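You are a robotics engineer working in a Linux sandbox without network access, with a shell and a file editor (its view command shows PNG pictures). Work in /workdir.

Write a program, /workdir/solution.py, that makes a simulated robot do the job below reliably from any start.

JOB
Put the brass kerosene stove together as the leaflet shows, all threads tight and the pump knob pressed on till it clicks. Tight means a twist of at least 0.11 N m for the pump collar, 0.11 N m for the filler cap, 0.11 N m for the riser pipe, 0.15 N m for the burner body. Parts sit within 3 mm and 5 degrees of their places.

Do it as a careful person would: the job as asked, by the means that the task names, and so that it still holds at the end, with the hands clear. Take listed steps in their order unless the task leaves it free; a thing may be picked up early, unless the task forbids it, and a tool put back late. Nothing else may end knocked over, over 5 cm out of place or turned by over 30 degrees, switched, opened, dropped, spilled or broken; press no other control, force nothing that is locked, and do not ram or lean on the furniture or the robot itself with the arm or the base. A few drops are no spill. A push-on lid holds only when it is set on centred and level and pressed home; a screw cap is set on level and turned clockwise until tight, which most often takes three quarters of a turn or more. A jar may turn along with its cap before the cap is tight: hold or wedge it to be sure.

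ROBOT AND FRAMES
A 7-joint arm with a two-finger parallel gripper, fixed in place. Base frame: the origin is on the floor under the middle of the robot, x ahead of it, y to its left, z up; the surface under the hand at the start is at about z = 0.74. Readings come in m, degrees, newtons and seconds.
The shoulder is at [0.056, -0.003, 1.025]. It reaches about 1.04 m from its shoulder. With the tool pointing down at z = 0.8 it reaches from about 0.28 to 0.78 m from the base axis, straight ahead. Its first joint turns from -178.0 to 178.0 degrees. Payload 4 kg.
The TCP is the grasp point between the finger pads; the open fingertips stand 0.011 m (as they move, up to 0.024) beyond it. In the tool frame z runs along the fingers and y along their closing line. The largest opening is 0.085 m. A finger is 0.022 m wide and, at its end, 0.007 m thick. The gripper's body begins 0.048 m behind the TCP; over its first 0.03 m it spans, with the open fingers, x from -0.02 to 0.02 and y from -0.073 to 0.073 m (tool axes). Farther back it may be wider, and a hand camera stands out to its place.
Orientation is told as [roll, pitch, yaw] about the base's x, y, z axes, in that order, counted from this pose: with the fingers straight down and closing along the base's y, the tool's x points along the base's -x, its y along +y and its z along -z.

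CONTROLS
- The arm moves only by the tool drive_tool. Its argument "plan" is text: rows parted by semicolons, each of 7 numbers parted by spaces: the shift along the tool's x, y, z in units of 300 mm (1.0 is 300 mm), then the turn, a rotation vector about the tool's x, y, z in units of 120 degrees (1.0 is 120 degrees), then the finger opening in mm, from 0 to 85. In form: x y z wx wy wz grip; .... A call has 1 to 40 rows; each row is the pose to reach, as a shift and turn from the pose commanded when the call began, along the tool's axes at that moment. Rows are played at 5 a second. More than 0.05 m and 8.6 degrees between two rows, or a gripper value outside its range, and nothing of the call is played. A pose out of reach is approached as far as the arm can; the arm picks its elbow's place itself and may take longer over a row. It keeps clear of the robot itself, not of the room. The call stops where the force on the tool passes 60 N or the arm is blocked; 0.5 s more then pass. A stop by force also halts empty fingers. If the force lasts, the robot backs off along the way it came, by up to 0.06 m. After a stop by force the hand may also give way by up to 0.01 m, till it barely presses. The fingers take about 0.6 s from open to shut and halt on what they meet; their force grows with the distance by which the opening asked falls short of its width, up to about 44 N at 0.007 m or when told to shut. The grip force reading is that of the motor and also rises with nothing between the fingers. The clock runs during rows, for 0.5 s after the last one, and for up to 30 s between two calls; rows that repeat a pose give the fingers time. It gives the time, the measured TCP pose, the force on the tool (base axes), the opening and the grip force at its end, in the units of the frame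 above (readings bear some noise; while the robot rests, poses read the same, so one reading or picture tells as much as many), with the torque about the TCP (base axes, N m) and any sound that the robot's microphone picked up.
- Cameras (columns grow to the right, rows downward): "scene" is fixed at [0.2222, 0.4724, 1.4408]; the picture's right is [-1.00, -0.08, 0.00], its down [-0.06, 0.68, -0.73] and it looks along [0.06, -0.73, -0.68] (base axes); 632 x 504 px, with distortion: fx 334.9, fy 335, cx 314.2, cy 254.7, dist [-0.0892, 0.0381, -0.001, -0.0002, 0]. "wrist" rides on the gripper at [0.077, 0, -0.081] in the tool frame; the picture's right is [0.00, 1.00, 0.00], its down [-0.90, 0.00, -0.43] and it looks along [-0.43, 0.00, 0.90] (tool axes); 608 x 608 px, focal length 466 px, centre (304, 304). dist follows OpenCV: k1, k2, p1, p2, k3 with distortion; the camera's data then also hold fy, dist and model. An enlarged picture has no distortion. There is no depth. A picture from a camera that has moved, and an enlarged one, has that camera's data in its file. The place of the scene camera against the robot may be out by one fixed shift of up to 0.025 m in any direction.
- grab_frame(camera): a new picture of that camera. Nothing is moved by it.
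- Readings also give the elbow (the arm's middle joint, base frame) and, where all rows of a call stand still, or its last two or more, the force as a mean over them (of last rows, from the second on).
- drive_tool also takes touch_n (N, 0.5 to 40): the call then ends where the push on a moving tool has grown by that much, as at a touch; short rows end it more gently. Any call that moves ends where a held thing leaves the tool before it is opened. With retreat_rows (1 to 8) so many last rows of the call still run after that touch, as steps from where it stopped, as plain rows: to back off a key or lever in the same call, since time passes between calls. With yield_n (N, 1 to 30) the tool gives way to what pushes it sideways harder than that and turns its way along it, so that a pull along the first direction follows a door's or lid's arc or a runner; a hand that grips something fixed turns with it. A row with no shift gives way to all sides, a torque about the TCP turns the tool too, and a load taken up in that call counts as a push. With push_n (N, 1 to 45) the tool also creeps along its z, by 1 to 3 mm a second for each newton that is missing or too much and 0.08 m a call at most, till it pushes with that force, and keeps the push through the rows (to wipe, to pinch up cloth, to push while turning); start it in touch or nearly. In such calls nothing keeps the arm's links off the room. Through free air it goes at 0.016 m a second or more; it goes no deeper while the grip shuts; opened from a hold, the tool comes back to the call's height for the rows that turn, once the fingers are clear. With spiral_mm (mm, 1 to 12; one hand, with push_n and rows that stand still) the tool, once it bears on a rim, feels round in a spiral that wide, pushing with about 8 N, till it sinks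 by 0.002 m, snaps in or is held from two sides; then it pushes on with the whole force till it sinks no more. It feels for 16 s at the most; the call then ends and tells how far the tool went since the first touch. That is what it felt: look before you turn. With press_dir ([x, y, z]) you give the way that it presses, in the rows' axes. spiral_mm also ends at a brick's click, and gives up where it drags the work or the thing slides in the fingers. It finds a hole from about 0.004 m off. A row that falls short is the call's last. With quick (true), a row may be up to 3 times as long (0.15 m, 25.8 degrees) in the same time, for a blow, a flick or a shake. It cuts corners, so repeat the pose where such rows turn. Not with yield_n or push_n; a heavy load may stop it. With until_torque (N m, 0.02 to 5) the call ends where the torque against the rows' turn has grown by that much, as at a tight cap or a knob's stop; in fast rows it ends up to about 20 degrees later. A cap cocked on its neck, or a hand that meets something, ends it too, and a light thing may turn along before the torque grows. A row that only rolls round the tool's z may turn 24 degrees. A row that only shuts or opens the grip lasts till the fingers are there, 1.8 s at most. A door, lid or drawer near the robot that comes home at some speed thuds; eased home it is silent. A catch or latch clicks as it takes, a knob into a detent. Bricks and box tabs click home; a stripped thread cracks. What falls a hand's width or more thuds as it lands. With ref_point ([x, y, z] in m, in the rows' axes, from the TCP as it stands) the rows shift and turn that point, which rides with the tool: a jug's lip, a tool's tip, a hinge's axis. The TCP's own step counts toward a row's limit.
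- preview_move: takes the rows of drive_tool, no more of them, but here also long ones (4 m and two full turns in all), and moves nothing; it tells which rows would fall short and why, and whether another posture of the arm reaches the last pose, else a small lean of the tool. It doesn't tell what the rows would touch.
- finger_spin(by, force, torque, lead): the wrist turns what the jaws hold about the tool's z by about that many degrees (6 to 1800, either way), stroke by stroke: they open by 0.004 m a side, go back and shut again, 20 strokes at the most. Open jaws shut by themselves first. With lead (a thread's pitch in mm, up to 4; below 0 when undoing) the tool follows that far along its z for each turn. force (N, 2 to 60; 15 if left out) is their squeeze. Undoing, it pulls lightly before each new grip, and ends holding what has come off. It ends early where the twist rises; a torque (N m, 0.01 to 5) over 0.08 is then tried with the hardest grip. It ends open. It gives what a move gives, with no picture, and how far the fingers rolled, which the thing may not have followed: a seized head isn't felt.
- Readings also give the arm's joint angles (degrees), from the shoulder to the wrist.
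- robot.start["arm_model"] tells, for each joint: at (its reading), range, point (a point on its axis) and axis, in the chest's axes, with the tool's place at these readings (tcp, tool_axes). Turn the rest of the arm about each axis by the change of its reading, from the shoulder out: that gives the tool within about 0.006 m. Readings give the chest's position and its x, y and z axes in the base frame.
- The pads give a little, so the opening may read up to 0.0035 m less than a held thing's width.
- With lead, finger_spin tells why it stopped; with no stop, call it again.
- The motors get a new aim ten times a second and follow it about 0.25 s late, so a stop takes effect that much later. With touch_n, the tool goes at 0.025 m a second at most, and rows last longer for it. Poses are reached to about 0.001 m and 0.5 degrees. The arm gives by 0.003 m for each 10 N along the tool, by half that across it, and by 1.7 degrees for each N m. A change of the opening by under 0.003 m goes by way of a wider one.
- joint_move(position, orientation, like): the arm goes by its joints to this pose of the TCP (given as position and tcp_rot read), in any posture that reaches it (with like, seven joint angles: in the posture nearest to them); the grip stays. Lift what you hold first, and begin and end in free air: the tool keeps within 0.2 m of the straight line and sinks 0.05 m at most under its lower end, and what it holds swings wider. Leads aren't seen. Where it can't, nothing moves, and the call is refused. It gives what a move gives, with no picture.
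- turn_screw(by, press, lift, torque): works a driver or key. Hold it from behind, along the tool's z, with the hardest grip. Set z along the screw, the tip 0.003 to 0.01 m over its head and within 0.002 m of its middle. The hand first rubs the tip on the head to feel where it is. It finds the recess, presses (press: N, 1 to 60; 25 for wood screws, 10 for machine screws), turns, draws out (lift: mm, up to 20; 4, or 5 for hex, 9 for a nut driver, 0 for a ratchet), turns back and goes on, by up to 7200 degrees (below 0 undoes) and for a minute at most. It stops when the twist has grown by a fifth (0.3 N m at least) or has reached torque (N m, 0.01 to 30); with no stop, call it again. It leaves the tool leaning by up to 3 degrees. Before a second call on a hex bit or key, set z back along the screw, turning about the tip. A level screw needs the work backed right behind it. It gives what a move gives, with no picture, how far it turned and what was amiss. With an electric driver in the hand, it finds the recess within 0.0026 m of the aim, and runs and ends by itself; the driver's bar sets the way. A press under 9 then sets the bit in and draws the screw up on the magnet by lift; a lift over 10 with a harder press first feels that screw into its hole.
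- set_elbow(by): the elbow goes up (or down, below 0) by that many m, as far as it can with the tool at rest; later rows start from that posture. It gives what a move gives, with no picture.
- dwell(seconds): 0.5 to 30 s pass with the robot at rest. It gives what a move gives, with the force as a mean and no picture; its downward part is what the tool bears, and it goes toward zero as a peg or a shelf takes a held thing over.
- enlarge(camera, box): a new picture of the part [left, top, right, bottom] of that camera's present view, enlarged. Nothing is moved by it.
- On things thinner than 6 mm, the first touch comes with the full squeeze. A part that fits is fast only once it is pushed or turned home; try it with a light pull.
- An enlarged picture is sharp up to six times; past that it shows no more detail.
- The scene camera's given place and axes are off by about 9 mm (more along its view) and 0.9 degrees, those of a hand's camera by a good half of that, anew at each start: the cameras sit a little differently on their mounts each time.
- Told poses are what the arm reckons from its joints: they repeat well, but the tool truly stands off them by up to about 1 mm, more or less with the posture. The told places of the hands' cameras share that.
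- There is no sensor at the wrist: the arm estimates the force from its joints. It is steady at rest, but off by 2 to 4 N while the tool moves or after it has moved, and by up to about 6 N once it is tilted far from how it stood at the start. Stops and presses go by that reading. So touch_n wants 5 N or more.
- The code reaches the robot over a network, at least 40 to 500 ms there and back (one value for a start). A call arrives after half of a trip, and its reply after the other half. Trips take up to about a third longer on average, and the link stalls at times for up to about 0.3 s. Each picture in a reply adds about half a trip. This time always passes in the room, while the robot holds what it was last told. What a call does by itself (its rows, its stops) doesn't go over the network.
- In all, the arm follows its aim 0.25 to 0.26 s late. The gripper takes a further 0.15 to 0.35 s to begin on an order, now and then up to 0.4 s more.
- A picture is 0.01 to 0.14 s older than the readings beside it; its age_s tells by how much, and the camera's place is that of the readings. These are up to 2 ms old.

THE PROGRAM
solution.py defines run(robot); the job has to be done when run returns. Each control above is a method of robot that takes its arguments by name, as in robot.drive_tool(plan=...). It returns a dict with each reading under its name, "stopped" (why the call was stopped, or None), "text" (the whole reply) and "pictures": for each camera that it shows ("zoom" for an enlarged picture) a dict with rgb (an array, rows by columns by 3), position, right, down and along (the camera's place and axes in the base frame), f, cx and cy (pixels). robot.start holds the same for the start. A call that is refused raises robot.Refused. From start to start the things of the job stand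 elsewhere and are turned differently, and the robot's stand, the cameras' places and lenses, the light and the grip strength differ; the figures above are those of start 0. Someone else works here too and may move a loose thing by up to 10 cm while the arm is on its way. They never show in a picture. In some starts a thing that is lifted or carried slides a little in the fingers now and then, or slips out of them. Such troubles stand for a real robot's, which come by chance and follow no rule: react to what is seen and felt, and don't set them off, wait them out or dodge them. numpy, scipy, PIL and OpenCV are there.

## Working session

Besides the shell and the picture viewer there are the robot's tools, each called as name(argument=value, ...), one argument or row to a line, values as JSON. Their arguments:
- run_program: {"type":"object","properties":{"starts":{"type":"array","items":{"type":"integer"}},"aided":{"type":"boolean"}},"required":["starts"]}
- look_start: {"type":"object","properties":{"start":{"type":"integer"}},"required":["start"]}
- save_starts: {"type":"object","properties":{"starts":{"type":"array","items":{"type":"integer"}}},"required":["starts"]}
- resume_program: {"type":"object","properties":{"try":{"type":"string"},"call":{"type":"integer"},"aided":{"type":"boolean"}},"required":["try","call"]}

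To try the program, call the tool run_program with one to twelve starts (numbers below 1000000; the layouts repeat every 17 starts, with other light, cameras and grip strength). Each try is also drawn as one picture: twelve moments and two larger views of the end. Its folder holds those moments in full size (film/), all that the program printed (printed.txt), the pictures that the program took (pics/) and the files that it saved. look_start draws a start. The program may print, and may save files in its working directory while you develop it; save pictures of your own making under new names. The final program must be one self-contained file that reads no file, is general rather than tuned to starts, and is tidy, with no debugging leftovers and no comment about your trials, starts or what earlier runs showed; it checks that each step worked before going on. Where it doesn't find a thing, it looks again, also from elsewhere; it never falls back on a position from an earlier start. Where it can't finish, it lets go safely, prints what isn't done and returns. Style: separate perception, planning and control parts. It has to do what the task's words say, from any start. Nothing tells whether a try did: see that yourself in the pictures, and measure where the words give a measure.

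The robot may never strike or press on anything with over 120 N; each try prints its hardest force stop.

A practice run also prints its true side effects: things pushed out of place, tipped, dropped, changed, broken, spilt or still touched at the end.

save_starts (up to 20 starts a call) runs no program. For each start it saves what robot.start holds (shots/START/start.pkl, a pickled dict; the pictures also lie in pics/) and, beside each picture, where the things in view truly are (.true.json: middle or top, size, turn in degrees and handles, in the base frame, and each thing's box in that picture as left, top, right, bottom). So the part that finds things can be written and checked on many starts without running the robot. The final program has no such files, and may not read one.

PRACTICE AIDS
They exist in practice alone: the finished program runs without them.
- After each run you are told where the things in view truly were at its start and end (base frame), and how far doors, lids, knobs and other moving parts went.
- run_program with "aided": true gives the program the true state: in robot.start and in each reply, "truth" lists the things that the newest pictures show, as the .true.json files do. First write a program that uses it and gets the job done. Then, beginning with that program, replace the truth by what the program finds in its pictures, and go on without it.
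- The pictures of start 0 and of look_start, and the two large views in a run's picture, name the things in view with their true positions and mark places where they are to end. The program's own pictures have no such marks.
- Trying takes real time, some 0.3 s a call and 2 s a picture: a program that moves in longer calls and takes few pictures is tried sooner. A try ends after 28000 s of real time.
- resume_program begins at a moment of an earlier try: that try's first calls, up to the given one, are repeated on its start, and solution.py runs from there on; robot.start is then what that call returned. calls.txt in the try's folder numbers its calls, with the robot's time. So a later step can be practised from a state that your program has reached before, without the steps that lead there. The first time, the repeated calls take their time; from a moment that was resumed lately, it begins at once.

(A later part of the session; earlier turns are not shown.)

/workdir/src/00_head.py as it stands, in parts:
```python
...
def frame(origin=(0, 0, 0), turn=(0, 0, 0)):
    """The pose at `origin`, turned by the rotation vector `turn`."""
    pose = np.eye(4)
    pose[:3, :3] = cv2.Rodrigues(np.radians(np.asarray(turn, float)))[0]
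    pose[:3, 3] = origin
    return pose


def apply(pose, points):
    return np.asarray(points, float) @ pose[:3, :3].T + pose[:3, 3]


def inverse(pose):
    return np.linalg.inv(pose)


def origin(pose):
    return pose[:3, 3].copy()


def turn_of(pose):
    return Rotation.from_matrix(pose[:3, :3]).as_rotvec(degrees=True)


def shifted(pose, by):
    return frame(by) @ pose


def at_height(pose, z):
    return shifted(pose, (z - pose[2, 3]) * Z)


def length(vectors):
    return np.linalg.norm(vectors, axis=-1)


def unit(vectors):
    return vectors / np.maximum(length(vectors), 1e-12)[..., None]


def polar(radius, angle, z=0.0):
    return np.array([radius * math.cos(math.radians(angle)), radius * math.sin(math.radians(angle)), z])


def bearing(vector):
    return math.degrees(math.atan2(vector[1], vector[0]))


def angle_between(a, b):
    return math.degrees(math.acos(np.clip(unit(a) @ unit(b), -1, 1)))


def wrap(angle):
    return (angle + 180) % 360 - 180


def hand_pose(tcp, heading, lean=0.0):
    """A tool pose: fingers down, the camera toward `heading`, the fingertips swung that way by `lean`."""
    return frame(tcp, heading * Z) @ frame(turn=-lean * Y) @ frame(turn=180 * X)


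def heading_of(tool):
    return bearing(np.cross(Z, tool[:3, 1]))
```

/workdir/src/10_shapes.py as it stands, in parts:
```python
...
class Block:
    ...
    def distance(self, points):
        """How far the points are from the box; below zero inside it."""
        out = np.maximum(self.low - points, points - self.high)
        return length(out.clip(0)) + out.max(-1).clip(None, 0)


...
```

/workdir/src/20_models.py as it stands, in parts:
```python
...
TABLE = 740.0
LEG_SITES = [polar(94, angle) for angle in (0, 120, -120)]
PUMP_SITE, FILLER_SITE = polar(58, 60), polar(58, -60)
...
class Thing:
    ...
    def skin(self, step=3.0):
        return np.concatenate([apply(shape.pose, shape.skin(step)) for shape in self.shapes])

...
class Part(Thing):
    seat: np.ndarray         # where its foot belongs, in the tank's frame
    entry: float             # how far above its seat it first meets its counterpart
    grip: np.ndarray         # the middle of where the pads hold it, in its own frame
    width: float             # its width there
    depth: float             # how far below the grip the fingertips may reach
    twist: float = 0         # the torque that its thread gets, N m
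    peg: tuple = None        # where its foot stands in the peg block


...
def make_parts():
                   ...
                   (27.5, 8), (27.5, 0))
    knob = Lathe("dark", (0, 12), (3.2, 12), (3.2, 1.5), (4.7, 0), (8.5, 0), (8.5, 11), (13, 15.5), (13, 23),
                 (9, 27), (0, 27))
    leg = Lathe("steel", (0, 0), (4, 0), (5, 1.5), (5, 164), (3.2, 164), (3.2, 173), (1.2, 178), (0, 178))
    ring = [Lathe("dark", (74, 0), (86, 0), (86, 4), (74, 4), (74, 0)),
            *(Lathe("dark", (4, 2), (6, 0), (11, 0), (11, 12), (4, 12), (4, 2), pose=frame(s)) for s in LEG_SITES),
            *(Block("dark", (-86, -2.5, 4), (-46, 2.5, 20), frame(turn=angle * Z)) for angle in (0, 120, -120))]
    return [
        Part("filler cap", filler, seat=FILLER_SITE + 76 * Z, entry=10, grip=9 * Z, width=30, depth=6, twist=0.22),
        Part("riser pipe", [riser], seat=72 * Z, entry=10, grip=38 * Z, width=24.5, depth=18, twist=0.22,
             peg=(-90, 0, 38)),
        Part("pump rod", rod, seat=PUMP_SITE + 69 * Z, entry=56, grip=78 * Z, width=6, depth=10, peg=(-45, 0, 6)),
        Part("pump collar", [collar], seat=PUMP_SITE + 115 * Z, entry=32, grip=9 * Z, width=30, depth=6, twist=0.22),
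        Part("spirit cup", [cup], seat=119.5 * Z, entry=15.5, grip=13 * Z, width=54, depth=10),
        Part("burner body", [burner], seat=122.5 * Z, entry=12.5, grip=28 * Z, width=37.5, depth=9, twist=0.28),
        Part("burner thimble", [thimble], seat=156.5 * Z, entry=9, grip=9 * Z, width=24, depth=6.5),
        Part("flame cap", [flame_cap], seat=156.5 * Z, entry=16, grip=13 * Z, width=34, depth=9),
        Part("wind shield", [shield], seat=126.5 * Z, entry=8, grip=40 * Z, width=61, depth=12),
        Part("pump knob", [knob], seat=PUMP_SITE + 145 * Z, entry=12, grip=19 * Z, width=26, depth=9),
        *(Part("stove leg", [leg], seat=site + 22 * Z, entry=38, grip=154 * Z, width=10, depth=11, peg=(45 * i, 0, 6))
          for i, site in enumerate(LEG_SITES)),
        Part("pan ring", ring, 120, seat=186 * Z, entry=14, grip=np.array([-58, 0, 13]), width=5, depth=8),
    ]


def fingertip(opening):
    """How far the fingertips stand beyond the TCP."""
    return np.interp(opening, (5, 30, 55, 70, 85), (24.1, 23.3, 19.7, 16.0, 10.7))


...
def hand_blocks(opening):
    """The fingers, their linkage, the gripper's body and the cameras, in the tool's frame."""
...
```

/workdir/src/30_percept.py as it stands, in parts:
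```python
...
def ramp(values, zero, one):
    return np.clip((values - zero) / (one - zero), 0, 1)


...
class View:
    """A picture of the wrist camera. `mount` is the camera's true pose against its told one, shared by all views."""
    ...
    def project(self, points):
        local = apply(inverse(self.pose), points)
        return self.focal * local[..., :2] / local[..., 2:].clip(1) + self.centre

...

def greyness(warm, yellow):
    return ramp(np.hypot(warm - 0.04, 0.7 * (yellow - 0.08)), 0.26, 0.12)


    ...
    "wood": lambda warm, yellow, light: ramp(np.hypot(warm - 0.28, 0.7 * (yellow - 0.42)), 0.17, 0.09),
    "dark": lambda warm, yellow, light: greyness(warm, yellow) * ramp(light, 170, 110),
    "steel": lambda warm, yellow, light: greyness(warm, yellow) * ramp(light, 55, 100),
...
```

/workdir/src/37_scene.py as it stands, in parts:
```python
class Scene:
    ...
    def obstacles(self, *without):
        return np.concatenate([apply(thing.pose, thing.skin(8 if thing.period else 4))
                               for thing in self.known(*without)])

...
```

View /workdir/start0/pics/000_scene.png

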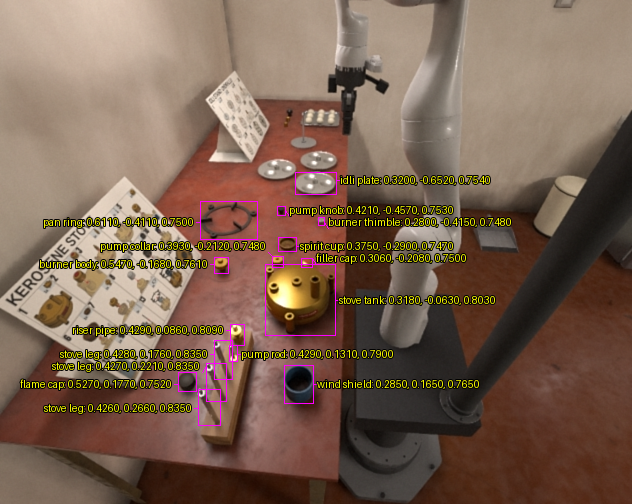

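```bash
cd /workdir && cat dev/lib0.py dev/e3lib.py | head -150; cat dev/a2.py; ls view shots | head -60
```

```text
import numpy as np, math, pickle, time, os
from scipy.spatial.transform import Rotation as Rot
R0=np.diag([-1.,1.,-1.])
def rot(yaw,tilt=0.0,roll=0.0):
    return Rot.from_euler('xyz',[roll,tilt,yaw],degrees=True).as_matrix()@R0
def rpy(R): return Rot.from_matrix(R@R0.T).as_euler('xyz',degrees=True)
class Arm:
    def __init__(s,robot):
        s.robot=robot; s.r=robot.start; s.grip=85; s.n=0; s.lax=False; s.shots=[]; s.truth=robot.start.get('truth')
        if s.r.get('gripper_force',0)>8: s.grip=0
        elif 'grip_width' in s.r: s.grip=min(85,s.r['grip_width']*1000)
    def call(s,name,quiet=False,**k):
        t=time.time()
        r=getattr(s.robot,name)(**k); s.n+=1
        if 'position' in r: s.r=r
        if r.get('truth'): s.truth=r['truth']
        if not quiet or r['stopped'] or 'out of reach' in r['text']:
            ex=[l for l in r['text'].split('\n') if l.split(':')[0] not in ('time','position','tcp_rot','ft_force','ft_torque','grip_width','gripper_force','joint angles','elbow','chest position','chest axes',"joints allow a turn about the tool's z of")]
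            if 'out of reach' in r['text'] and not s.lax: raise SystemExit(r['text'])
            print(s.n,name,f"{time.time()-t:.1f}s",*[r.get(x) for x in ('time','position','tcp_rot','ft_force','ft_torque','grip_width','gripper_force')],round(r.get('joint angles',[0])[-1]),ex)
        return r
    @property
    def p(s): return np.array(s.r['position'])
    @property
    def R(s): return Rot.from_euler('xyz',s.r['tcp_rot'],degrees=True).as_matrix()@R0
    def move(s,p=None,R=None,grip=None,step=0.04,ang=8.0,hold=0,quiet=False,**k):
        if grip is not None: s.grip=grip
        if R is not None and p is not None and R[2,2]<-0.7 and s.R[2,2]<-0.7:
            az=lambda p: math.degrees(math.atan2(p[1],p[0]-0.06))
            b=az(s.p)+s.r['joint angles'][6]; y0=b+(rpy(s.R)[2]-b)%360; y1=az(p)+(rpy(R)[2]-az(p))%360
            if abs(y1-y0)>170: s.move((s.p+p)/2,rot((y0+y1)/2),quiet=True)
        d=np.zeros(3) if p is None else s.R.T@(np.array(p)-s.p)
        w=np.zeros(3) if R is None else np.degrees(Rot.from_matrix(s.R.T@R).as_rotvec())
        return s.rel(d,w,step,ang,hold,quiet,**k)
    def rel(s,d,w=(0,0,0),step=0.04,ang=8.0,hold=0,quiet=False,**k):
        d=np.array(d,float);w=np.array(w,float)
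        n=max(1,math.ceil(max(np.linalg.norm(d)/step,np.linalg.norm(w)/ang)-1e-9)); n=min(n,40-hold)
        fr=[(i+1)/n for i in range(n)]+[1]*hold
        plan=';'.join(' '.join(f'{v:.6f}' for v in [*(d*f/0.3),*(w*f/120),s.grip]) for f in fr)
        return s.call('drive_tool',quiet=quiet,plan=plan,**k)
    def jm(s,p,R,like=None):
        if like is None:
            az=math.degrees(math.atan2(p[1],p[0]-0.06)); y=rpy(R)[2]
            like=[az,25,0,90,0,70,(y-az)%360-180]
        return s.call('joint_move',position=[float(v) for v in p],orientation=[float(v) for v in rpy(R)],like=[float(v) for v in like])
    def cam(s):
        R=s.R; a=math.atan2(0.4314,0.9022)
        return s.p+R@[0.0779,0,-0.0818], R@np.array([[0,1,0],[-math.cos(a),0,-math.sin(a)],[-math.sin(a),0,math.cos(a)]]).T
    def shot(s,tag,at=None,size=None,camera='wrist'):
        if at is None:
            r=s.call('grab_frame',quiet=True,camera=camera); pic=r['pictures'][camera]
        else:
            if camera=='wrist':
                c,A=s.cam(); q=A.T@(np.array(at)-c); u=304+465.8*q[:2]/q[2]; h=max(51,465.8*size/2/q[2]); W=H=608
            else:
                P=s.scene; A=np.array([P['right'],P['down'],P['along']]).T; q=A.T@(np.array(at)-P['position']); u=np.array([P['cx'],P['cy']])+P['f']*q[:2]/q[2]; h=max(42,P['f']*size/2/q[2]);W,H=632,504
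            h=min(h,H/2);u=np.clip(u,h,[W-h,H-h])
            r=s.call('enlarge',quiet=True,camera=camera,box=[int(u[0]-h),int(u[1]-h),int(u[0]+h),int(u[1]+h)]); pic=r['pictures']['zoom']
        print(s.n,'shot',tag)
        s.shots.append(dict(tag=tag,n=s.n,pic={k:v for k,v in pic.items() if k!='rgb'},p=s.p,R=s.R,q=s.r['joint angles'],w=s.r['grip_width'],truth=r.get('truth')))
        pickle.dump(s.shots,open('shots.pkl','wb'))
        return pic
    def thing(s,name,i=0):
        return [t for t in s.truth if t['name']==name][i]
TC=np.array([0.3176,-0.1922]); TA=3.19
def site(r,a): return TC+r*np.array([math.cos(math.radians(TA+a)),math.sin(math.radians(TA+a))])
POS={'pump rod':(0.399,0.025),'spirit cup':(0.364,-0.363),'burner thimble':(0.511,-0.177),'flame cap':(0.488,0.134),'wind shield':(0.255,0.079),'filler cap':(0.289,-0.572),'riser pipe':(0.4,-0.02),'pump collar':(0.291,-0.379),'burner body':(0.226,-0.412),'pump knob':(0.355,-0.502)}
def tr(a,*names):
    for t in a.truth:
        if t['name'] in names: print('   T',t['name'],t['centre'],t['yaw'],t['tilt'],t['foot_top_z'],{k:v for k,v in t.items() if k not in('name','centre','yaw','tilt','foot_top_z','size','box')})
def fine(a,p,R):
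    for i in range(3):
        a.move(p,R,step=0.01,hold=1,quiet=True)
        if np.linalg.norm(a.p-p)<0.0003: break
    print('   fine',i,np.round((a.p-p)*1000,1),a.r['tcp_rot'])
def pick(a,n,z,w,yaw=None,c=None,hi=1.05):
    c=POS[n] if c is None else c
    if yaw is None: yaw=math.degrees(math.atan2(c[1],c[0]-0.06))+180
    print('==',n)
    a.jm([*c,hi],rot(yaw)); print(a.r['joint angles']); a.grip=w
    a.move([*c,z+0.03],rot(yaw),hold=1,quiet=True)
    fine(a,[*c,z],rot(yaw))
    a.move(grip=0)
    a.move([*c,z+0.06],rot(yaw),step=0.015,quiet=True)
    a.move([*c,hi],rot(yaw),quiet=True)
def put(a,n,c,z,yaw=150,depth=0.02,hi=1.05):
    a.move([*c,hi],rot(yaw),quiet=True)
    a.move([*c,z+0.02],rot(yaw),hold=1,quiet=True)
    fine(a,[*c,z+0.003],rot(yaw)); tr(a,n)
    a.shot(n+' pre',a.p+a.R[:,2]*0.03,0.09)
    a.rel([0,0,depth+0.003],step=0.0015,touch_n=7); tr(a,n)
    a.shot(n+' set',a.p+a.R[:,2]*0.03,0.09)
def leave(a,n,w,hi=1.05):
    a.move(grip=w,quiet=True); p=a.p
    a.move(p+[0,0,0.06],step=0.02,quiet=True)
    a.shot(n+' done',p+a.R[:,2]*0.02,0.09); tr(a,n,'stove tank')
    a.move([*p[:2],hi],quiet=True)

def screw(a,n,w,tq,y0=240,stroke=180):
    for i in range(9):
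        r=a.rel([0,0,0.0015*stroke/360],[0,0,stroke],ang=15,until_torque=tq); tr(a,n)
        if r['stopped']: break
        a.move(grip=w,quiet=True); p=a.p
        a.move(p,rot(y0-90),ang=8,quiet=True); fine(a,[*site(0,0),p[2]],rot(y0)); a.move(grip=0,quiet=True)
    print(a.r['joint angles'])
exec(open('/workdir/dev/t.py').read())
for k in map(int,sys.argv[1:]):
    TH={t.name:t for t in make_things()}; S=survey(k); TR={t['name']:t for t in truth(S)}; t0=time.time()
    M=np.eye(4); V=[View(s['pic'],M,s['tool'],s['w']*1000) for s in S]
    tank=TH['tank']; sc,p=next(ColourMap(V,(450,50),650).spots(tank,[frame(TABLE*Z)],1))
    W=[v for v in V if v.shows(apply(p,[[0,0,70]]))[0]]
    v=min(W,key=lambda v:length(v.project(apply(p,[0,0,70]))-304))
    s1,p=sight_tank(tank,p,v,range(0,360,3)); si=[(v,*sight_tank(tank,at_height(p,740),v,[0])) for v in W]
    p=calibrate(tank,[(v,p) for v,s,p in si if s>0.55])
    tank.pose=p; tt=TR['stove tank']; c=np.array(tt['centre'])*1000-polar(12,tt['yaw']-90)
    print(k,f'tank {sc:.2f}',np.array([s[1] for s in si]),support(tank,p,W),(origin(p)-c)[:2],origin(M),round(time.time()-t0,1))
    np.save(f'dev/cal/{k}.npy',np.array([M,p]))
shots:
0
1
10
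11
12
13
14
15
16
2
3
4
5
6
7
8
9

view:
a.png
b.png
sc0.png
sc1.png
wr0.png
wr1.png
```

```bash
cd /workdir && python3 - <<'EOF'
import re
def sub(f,a,b):
    s=open(f).read(); assert s.count(a)==1,(f,a,s.count(a)); open(f,'w').write(s.replace(a,b))
sub('src/00_head.py','''def length(vectors):''','''def blend(start, end, share):
    """The pose that lies by that share of the way from one pose to another."""
    way = inverse(start) @ end
    return start @ frame(share * origin(way), share * turn_of(way))


def upright(pose, pivot=(0, 0, 0)):
    """The pose with its tilt taken out, about a point of its own frame."""
    axis = pose[:3, 2]
    level = frame(apply(pose, pivot), angle_between(axis, Z) * unit(np.cross(axis, Z)))
    return level @ shifted(pose, -apply(pose, pivot))


def length(vectors):''')
sub('src/20_models.py','''    twist: float = 0 ''','''    onto: str = "tank"       # the name of that counterpart
    twist: float = 0 ''')
s=open('src/20_models.py').read()
a=s.index('        Part("filler cap"'); b=s.index('    ]\n',a)
s=s[:a]+'''        Part("filler cap", filler, seat=FILLER_SITE + 76 * Z, entry=10, grip=9 * Z, width=30, depth=6, twist=0.22),
        Part("riser pipe", [riser], seat=72 * Z, entry=10, grip=38 * Z, width=24.5, depth=18, twist=0.22,
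             peg=(-90, 0, 38)),
        Part("pump rod", rod, seat=PUMP_SITE + 69 * Z, entry=56, grip=78 * Z, width=6, depth=10, peg=(-45, 0, 6)),
        Part("pump collar", [collar], seat=PUMP_SITE + 115 * Z, entry=42, grip=9 * Z, width=30, depth=6,
             onto="pump rod", twist=0.22),
        Part("spirit cup", [cup], seat=119.5 * Z, entry=15.5, grip=13 * Z, width=54, depth=10, onto="riser pipe"),
        Part("burner body", [burner], seat=122.5 * Z, entry=12.5, grip=28 * Z, width=37.5, depth=9,
             onto="riser pipe", twist=0.28),
        Part("burner thimble", [thimble], seat=156.5 * Z, entry=9, grip=9 * Z, width=24, depth=6.5,
             onto="burner body"),
        Part("flame cap", [flame_cap], seat=156.5 * Z, entry=16, grip=13 * Z, width=34, depth=9,
             onto="burner thimble"),
        Part("wind shield", [shield], seat=126.5 * Z, entry=8, grip=40 * Z, width=61, depth=12, onto="spirit cup"),
        Part("pump knob", [knob], seat=PUMP_SITE + 145 * Z, entry=12, grip=19 * Z, width=26, depth=9,
             onto="pump rod"),
        *(Part("stove leg", [leg], seat=site + 22 * Z, entry=38, grip=154 * Z, width=10, depth=11, peg=(45 * i, 0, 6))
          for i, site in enumerate(LEG_SITES)),
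        Part("pan ring", ring, 120, seat=186 * Z, entry=14, grip=np.array([-58, 0, 13]), width=5, depth=8,
             onto="stove leg"),
'''+s[b:]
open('src/20_models.py','w').write(s)
sub('src/30_percept.py','greyness(warm, yellow) * ramp(light, 170, 110)','greyness(warm, yellow)')
EOF
cat > src/40_plan.py <<'EOF'
# ---------------------------------------------------------------------------- planning

SHOULDER = np.array([60.0, 0.0, 1025.0])
UPPER_ARM, FOREARM, HAND = 421, 314, 310
LENS, GAZE = np.array([77.0, 0.0, -81.0]), np.array([-0.43, 0.0, 0.9])
SURVEY_HEIGHT = 1150


def outward(point):
    return bearing(point - SHOULDER)


def posture(tool):
    """The joint angles that give the tool that pose with the elbow up."""
    def corner(a, b, opposite):
        return math.degrees(math.acos(np.clip((a * a + b * b - opposite ** 2) / (2 * a * b), -1, 1)))

    wrist = apply(tool, -HAND * Z) - SHOULDER
    lift = angle_between(wrist, Z) - corner(UPPER_ARM, length(wrist), FOREARM)
    elbow = 180 - corner(UPPER_ARM, FOREARM, length(wrist))
    rest = inverse(frame(turn=bearing(wrist) * Z) @ frame(turn=(lift + elbow) * Y)) @ tool @ frame(turn=180 * Z)
    twist, bend, roll = Rotation.from_matrix(rest[:3, :3]).as_euler("ZYZ", degrees=True)
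    return np.array([bearing(wrist), lift, 0, elbow, -twist, bend, -roll])


def tool_at(joints):
    pose = frame(SHOULDER)
    for twist, bend, link in zip(joints[0:6:2] * (1, -1, -1), joints[1:6:2], (UPPER_ARM, FOREARM, HAND)):
        pose = pose @ frame(turn=twist * Z) @ frame(turn=bend * Y) @ frame(link * Z)
    return pose @ frame(turn=(180 - joints[6]) * Z)


def within_reach(tool):
    joints = posture(tool)
    return 18 < joints[3] < 140 and abs(joints[4]) < 120 and 12 < joints[5] < 112 and abs(joints[6]) < 150


def clearance(tool, opening, obstacles):
    """The least gap between the hand and the obstacle points."""
    local = apply(inverse(tool), obstacles[length(obstacles - apply(tool, -100 * Z)) < 250])
    return min(block.distance(local).min(initial=99) for block in hand_blocks(opening))


def survey_poses():
    rounds = ((380, 25, range(-60, 93, 38)), (580, 35, range(85, -56, -28)))
    return [at_height(hand_pose(SHOULDER + polar(radius, angle), angle, lean), SURVEY_HEIGHT)
            for radius, lean, angles in rounds for angle in angles]


def viewpoints(target, distance, rolls, obstacles):
    """For each roll of the hand, if there is one: a free tool pose at which the camera looks at the target."""
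    for roll in rolls:
        for lean in (0, 10, -10, 20, -20, 30, 40, 50):
            tool = hand_pose(target, outward(target) + roll, lean) @ frame(-LENS - distance * GAZE)
            if within_reach(shifted(tool, 20 * Z)) and clearance(tool, 85, obstacles) > 30:
                yield tool
                break


def hold(part, heading, lean):
    """The tool's pose in the part's frame when it grips the part with that heading and lean."""
    sine, cosine = math.sin(math.radians(lean)), math.cos(math.radians(lean))
    aside = 8 * sine
    beyond = (part.depth - (11 - abs(aside)) * abs(sine)) / cosine
    return hand_pose(part.grip, heading, lean) @ frame((aside, 0, beyond - fingertip(part.width)))


def hand_outline(opening, load=np.zeros((0, 3))):
    return np.concatenate([block.skin(400) for block in hand_blocks(opening)] + [load])


def safe_height(tool, outline, obstacles, berth=50):
    """The least height of the tool at which the outline passes over all that is within `berth` of it."""
    offsets = outline @ tool[:3, :3].T
    away = length(obstacles[:, :2] - tool[:2, 3]).astype(int)
    tops = np.full(2000, TABLE + 30)
    np.maximum.at(tops, away.clip(0, 1999), obstacles[:, 2])
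    return (np.maximum.accumulate(tops)[(length(offsets[:, :2]) + berth).astype(int)] - offsets[:, 2]).max() + 20


def ease(part, pose, grasp, opening, obstacles):
    """How well the hand gets at a part at that pose with that grasp; below zero where it doesn't."""
    tool = pose @ grasp
    if not within_reach(tool):
        return -99
    outline = hand_outline(opening, apply(inverse(grasp), part.skin(20)))
    above = at_height(tool, max(safe_height(tool, outline, obstacles), tool[2, 3] + part.entry + 35))
    if not within_reach(above):
        return -99
    gap = min(clearance(shifted(tool, rise * Z), opening, obstacles) for rise in (0, 25))
    return min(gap - 1, 9) * (1 - abs(posture(tool)[6]) / 400)


def plan_transfer(part, target, obstacles):
    """The tool poses at which to take the part and to set it at the target, and the fingers' opening."""
    source = upright(part.pose, 20 * Z)
    best, plan = 0, None
    for lean, slack in itertools.product((0, 10, 18, 26, 34, 42, 50), (22, 12)):
        worth = (1 - lean / 70) * (0.6 + slack / 55)
        for first in (0, 180) if part.period else (0,):
            if 9 * worth > best:
                grasps = [hold(part, first + turn, lean) for turn in range(0, 360, part.period or 10)]
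                opening = min(part.width + slack, 85)
                takes = [ease(part, source, grasp, opening, obstacles) for grasp in grasps]
                sets = [ease(part, target, grasp, part.width + 12, obstacles) for grasp in grasps]
                if worth * min(max(takes), max(sets)) > best:
                    best = worth * min(max(takes), max(sets))
                    plan = source @ grasps[np.argmax(takes)], target @ grasps[np.argmax(sets)], opening
    return plan


def route(start, goal, wrist_angle, outline, obstacles):
    """Tool poses from start to goal: up, straight across over the things on the way, and down."""
    ends = start, goal
    rolls = [wrap(heading_of(end) - outward(origin(end))) for end in ends]
    rolls[0] = wrist_angle + wrap(rolls[0] - wrist_angle)
    leans = [frame(turn=-heading_of(end) * Z) @ shifted(end, -origin(end)) for end in ends]
    nearest = min(260, *(length((origin(end) - SHOULDER)[:2]) for end in ends))
    count = math.ceil(max(length(origin(goal) - origin(start)) / 20, abs(rolls[1] - rolls[0]) / 20, 1))
    poses = []
    for share in np.linspace(0, 1, count + 1):
        place = origin(blend(start, goal, share))
        place += polar(max(0, nearest - length((place - SHOULDER)[:2])), outward(place))
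        heading = outward(place) + rolls[0] + share * (rolls[1] - rolls[0])
        poses.append(frame(place, heading * Z) @ blend(*leans, share))
    heights = np.array([max(pose[2, 3], safe_height(pose, outline, obstacles)) for pose in poses])
    heights = np.minimum(np.maximum.accumulate(heights), np.maximum.accumulate(heights[::-1])[::-1])
    return [*map(at_height, poses, heights), goal]


EOF
cat > src/50_control.py <<'EOF'
# ---------------------------------------------------------------------------- control

class Trouble(Exception):
    """A step didn't go as planned."""


def paced(poses, step):
    """Poses along the path that lie at most `step` mm and 8 degrees apart."""
    ways = [inverse(a) @ b for a, b in itertools.pairwise(poses)]
    marks = np.cumsum([0] + [max(length(origin(way)) / step, length(turn_of(way)) / 8, 1e-6) for way in ways])
    places = np.interp(np.linspace(0, marks[-1], math.ceil(marks[-1]) + 1)[1:-1], marks, range(len(poses)))
    return [blend(poses[int(at)], poses[int(at) + 1], at % 1) for at in places] + [poses[-1]]


class Arm:
    """The robot's controls and readings, in mm and in the base frame."""
    LEVEL = np.diag([-1.0, 1.0, -1.0])

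    def __init__(self, robot):
        self.robot, self.opening, self.mount = robot, 85, np.eye(4)
        self.note(robot.start)
        self.first_view = View(robot.start["pictures"]["wrist"], self.mount, self.pose, self.width)

    def note(self, reply):
        self.pose = frame(1000 * np.array(reply["position"]))
        self.pose[:3, :3] = Rotation.from_euler("xyz", reply["tcp_rot"], degrees=True).as_matrix() @ self.LEVEL
        self.joints, self.width = np.array(reply["joint angles"], float), 1000 * reply["grip_width"]

    def call(self, control, **arguments):
        try:
            reply = getattr(self.robot, control)(**arguments)
        except self.robot.Refused as refusal:
            raise Trouble(f"the robot refused {control}: {refusal}") from refusal
        if "position" in reply:
            self.note(reply)
        return reply

    def look(self, at=None):
        """A picture of the wrist camera, enlarged round the points `at` if they are given."""
        if at is None:
            picture = self.call("grab_frame", camera="wrist")["pictures"]["wrist"]
        else:
            pixels = self.first_view.project(apply(self.first_view.tool @ inverse(self.pose), at))
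            side = len(self.first_view.rgb)
            half = int(np.clip(np.ptp(pixels, axis=0).max() / 2 + 30, 70, side / 2))
            middle = ((pixels.min(0) + pixels.max(0)) / 2).clip(half, side - half).astype(int)
            box = np.concatenate([middle - half, middle + half]).tolist()
            picture = self.call("enlarge", camera="wrist", box=box)["pictures"]["zoom"]
        return View(picture, self.mount, self.pose, self.width)

    def drive(self, poses, **options):
        """Plays the poses as rows, until they end or a call is stopped; returns the last reply."""
        for first in range(0, len(poses), 20):
            ways = [inverse(self.pose) @ pose for pose in poses[first:first + 20]]
            rows = [(*origin(way) / 300, *turn_of(way) / 120, self.opening) for way in ways]
            reply = self.call("drive_tool", plan=";".join(" ".join(f"{x:.6f}" for x in row) for row in rows), **options)
            if reply["stopped"]:
                break
        return reply

    def follow(self, *poses, step=40):
        reply = self.drive(paced([self.pose, *poses], step) + [poses[-1]])
        if reply["stopped"] or length(origin(self.pose) - origin(poses[-1])) > 10:
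            raise Trouble(f"the hand didn't get there: {reply['stopped'] or 'out of reach'}")

    def settle(self, pose, step=15):
        """Goes straight to the pose and takes out what the arm falls short of it."""
        for _ in range(3):
            self.follow(pose, step=step)
            miss = inverse(self.pose) @ pose
            if length(origin(miss)) < 0.3 and length(turn_of(miss)[:2]) < 0.12:
                return

    def feel(self, *poses, step=1.5, force=7):
        """Goes slowly along the poses until something is touched; tells whether it was."""
        return bool(self.drive(paced([self.pose, *poses], step), touch_n=force)["stopped"])

    def press(self, force, rows=5, **options):
        """Pushes straight down with that force."""
        return self.drive([self.pose] * rows, push_n=force, press_dir=(-self.pose[2, :3]).tolist(), **options)

    def grip(self, opening):
        self.opening = min(opening, 85)
        self.drive([self.pose])

    def swing(self, pose):
        """Goes by the joints, high in free air, to the pose with the elbow up."""
        start, end = self.joints, posture(pose)
        for joints in np.linspace(start, end, math.ceil(np.abs(end - start)[:6].max() / 45) + 1)[1:]:
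            tool = tool_at(joints)
            angles = Rotation.from_matrix(tool[:3, :3] @ self.LEVEL).as_euler("xyz", degrees=True)
            reply = self.call("joint_move", position=(origin(tool) / 1000).tolist(), orientation=angles.tolist(),
                              like=joints.tolist())
            if reply["stopped"]:
                raise Trouble(f"the arm was stopped: {reply['stopped']}")

    def raise_elbow(self):
        if abs(self.joints[2]) > 15:
            self.call("set_elbow", by=0.2)


EOF
grep -h -i -m3 "sound\|click\|thud" runs/*/printed.txt | cut -c1-400 | head; grep -h "finger_spin" runs/*/printed.txt | cut -c1-420 | head -12
```

```text
18 finger_spin 17.0s 54.5 [0.3499, -0.2405, 0.8456] [-0.2, -0.2, -29.9] [-3.4, -1.6, -0.4] [0.3, -0.49, 0.16] 0.0448 0.1 -128 ['mean force: [-3.28, -1.82, -0.86]', 'fingers rolled: 360.0', 'strokes: 3']
19 finger_spin 21.1s 87.0 [0.3493, -0.2402, 0.845] [-0.6, 0.2, -29.9] [-1.7, -1.4, -0.8] [0.32, -0.22, -0.02] 0.0448 0.1 -128 ['mean force: [-1.63, -1.12, -0.71]', 'fingers rolled: 360.0', 'strokes: 3']
20 finger_spin 26.4s 128.3 [0.3495, -0.2404, 0.8433] [-0.4, 0.5, 31.3] [-1.6, -1.0, -1.9] [0.25, -0.27, 0.06] 0.0448 0.0 -78 ['mean force: [-1.73, -1.29, -1.75]', 'fingers rolled: 321.0', 'strokes: 4', 'stopped: the twist at the wrist rose to the torque asked for']
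39 finger_spin 13.1s 177.7 [0.3177, -0.1918, 0.8531] [-0.1, -0.3, -30.0] [-4.3, -1.4, -3.1] [0.18, -0.5, 0.07] 0.0392 0.1 -119 ['mean force: [-4.13, -1.24, -2.85]', 'fingers rolled: 360.0', 'strokes: 3']
40 finger_spin 18.0s 209.8 [0.3178, -0.1921, 0.8519] [-0.6, -0.4, -30.4] [-2.2, -1.7, -2.4] [0.27, -0.31, 0.17] 0.0392 0.0 -124 ['mean force: [-2.11, -1.73, -2.34]', 'fingers rolled: 360.0', 'strokes: 3']
41 finger_spin 20.9s 249.4 [0.3183, -0.1915, 0.8504] [-0.4, 0.4, 34.3] [-3.2, -0.3, -2.5] [0.06, -0.45, 0.12] 0.0392 0.0 -75 ['mean force: [-3.25, -0.04, -2.28]', 'fingers rolled: 323.0', 'strokes: 4', 'stopped: the twist at the wrist rose to the torque asked for']
44 finger_spin 1.1s 308.2 [0.3431, -0.2492, 1.0174] [36.4, -29.6, -129.3] [-4.6, -4.6, -0.5] [0.48, -0.42, 0.6] 0.0 18.6 -176 ['mean force: [-4.66, -4.75, -0.65]', 'fingers rolled: 0.0', 'strokes: 0', 'stopped: the jaws are shut, and hold nothing']
85 finger_spin 1.0s 355.4 [0.3244, -0.2941, 1.0186] [35.9, -25.0, -133.3] [-5.4, -4.2, -1.2] [0.31, -0.57, 0.65] 0.0 21.2 -176 ['mean force: [-5.52, -4.0, -1.47]', 'fingers rolled: 0.0', 'strokes: 0', 'stopped: the jaws are shut, and hold nothing']
45 finger_spin 49.7s 395.6 [0.3442, -0.1406, 0.8836] [0.1, -0.2, -90.2] [-2.9, -0.2, -1.7] [0.14, -0.42, 0.01] 0.0448 0.0 -175 ['mean force: [-3.09, 0.12, -1.52]', 'fingers rolled: 960.0', 'strokes: 6']
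86 finger_spin 1.1s 441.6 [0.3182, -0.1843, 0.9947] [2.1, -0.4, -112.9] [-3.4, -1.7, -0.8] [0.36, -0.52, 0.19] 0.0 21.0 -175 ['mean force: [-3.45, -1.77, -0.84]', 'fingers rolled: 0.0', 'strokes: 0', 'stopped: the jaws are shut, and hold nothing']
```

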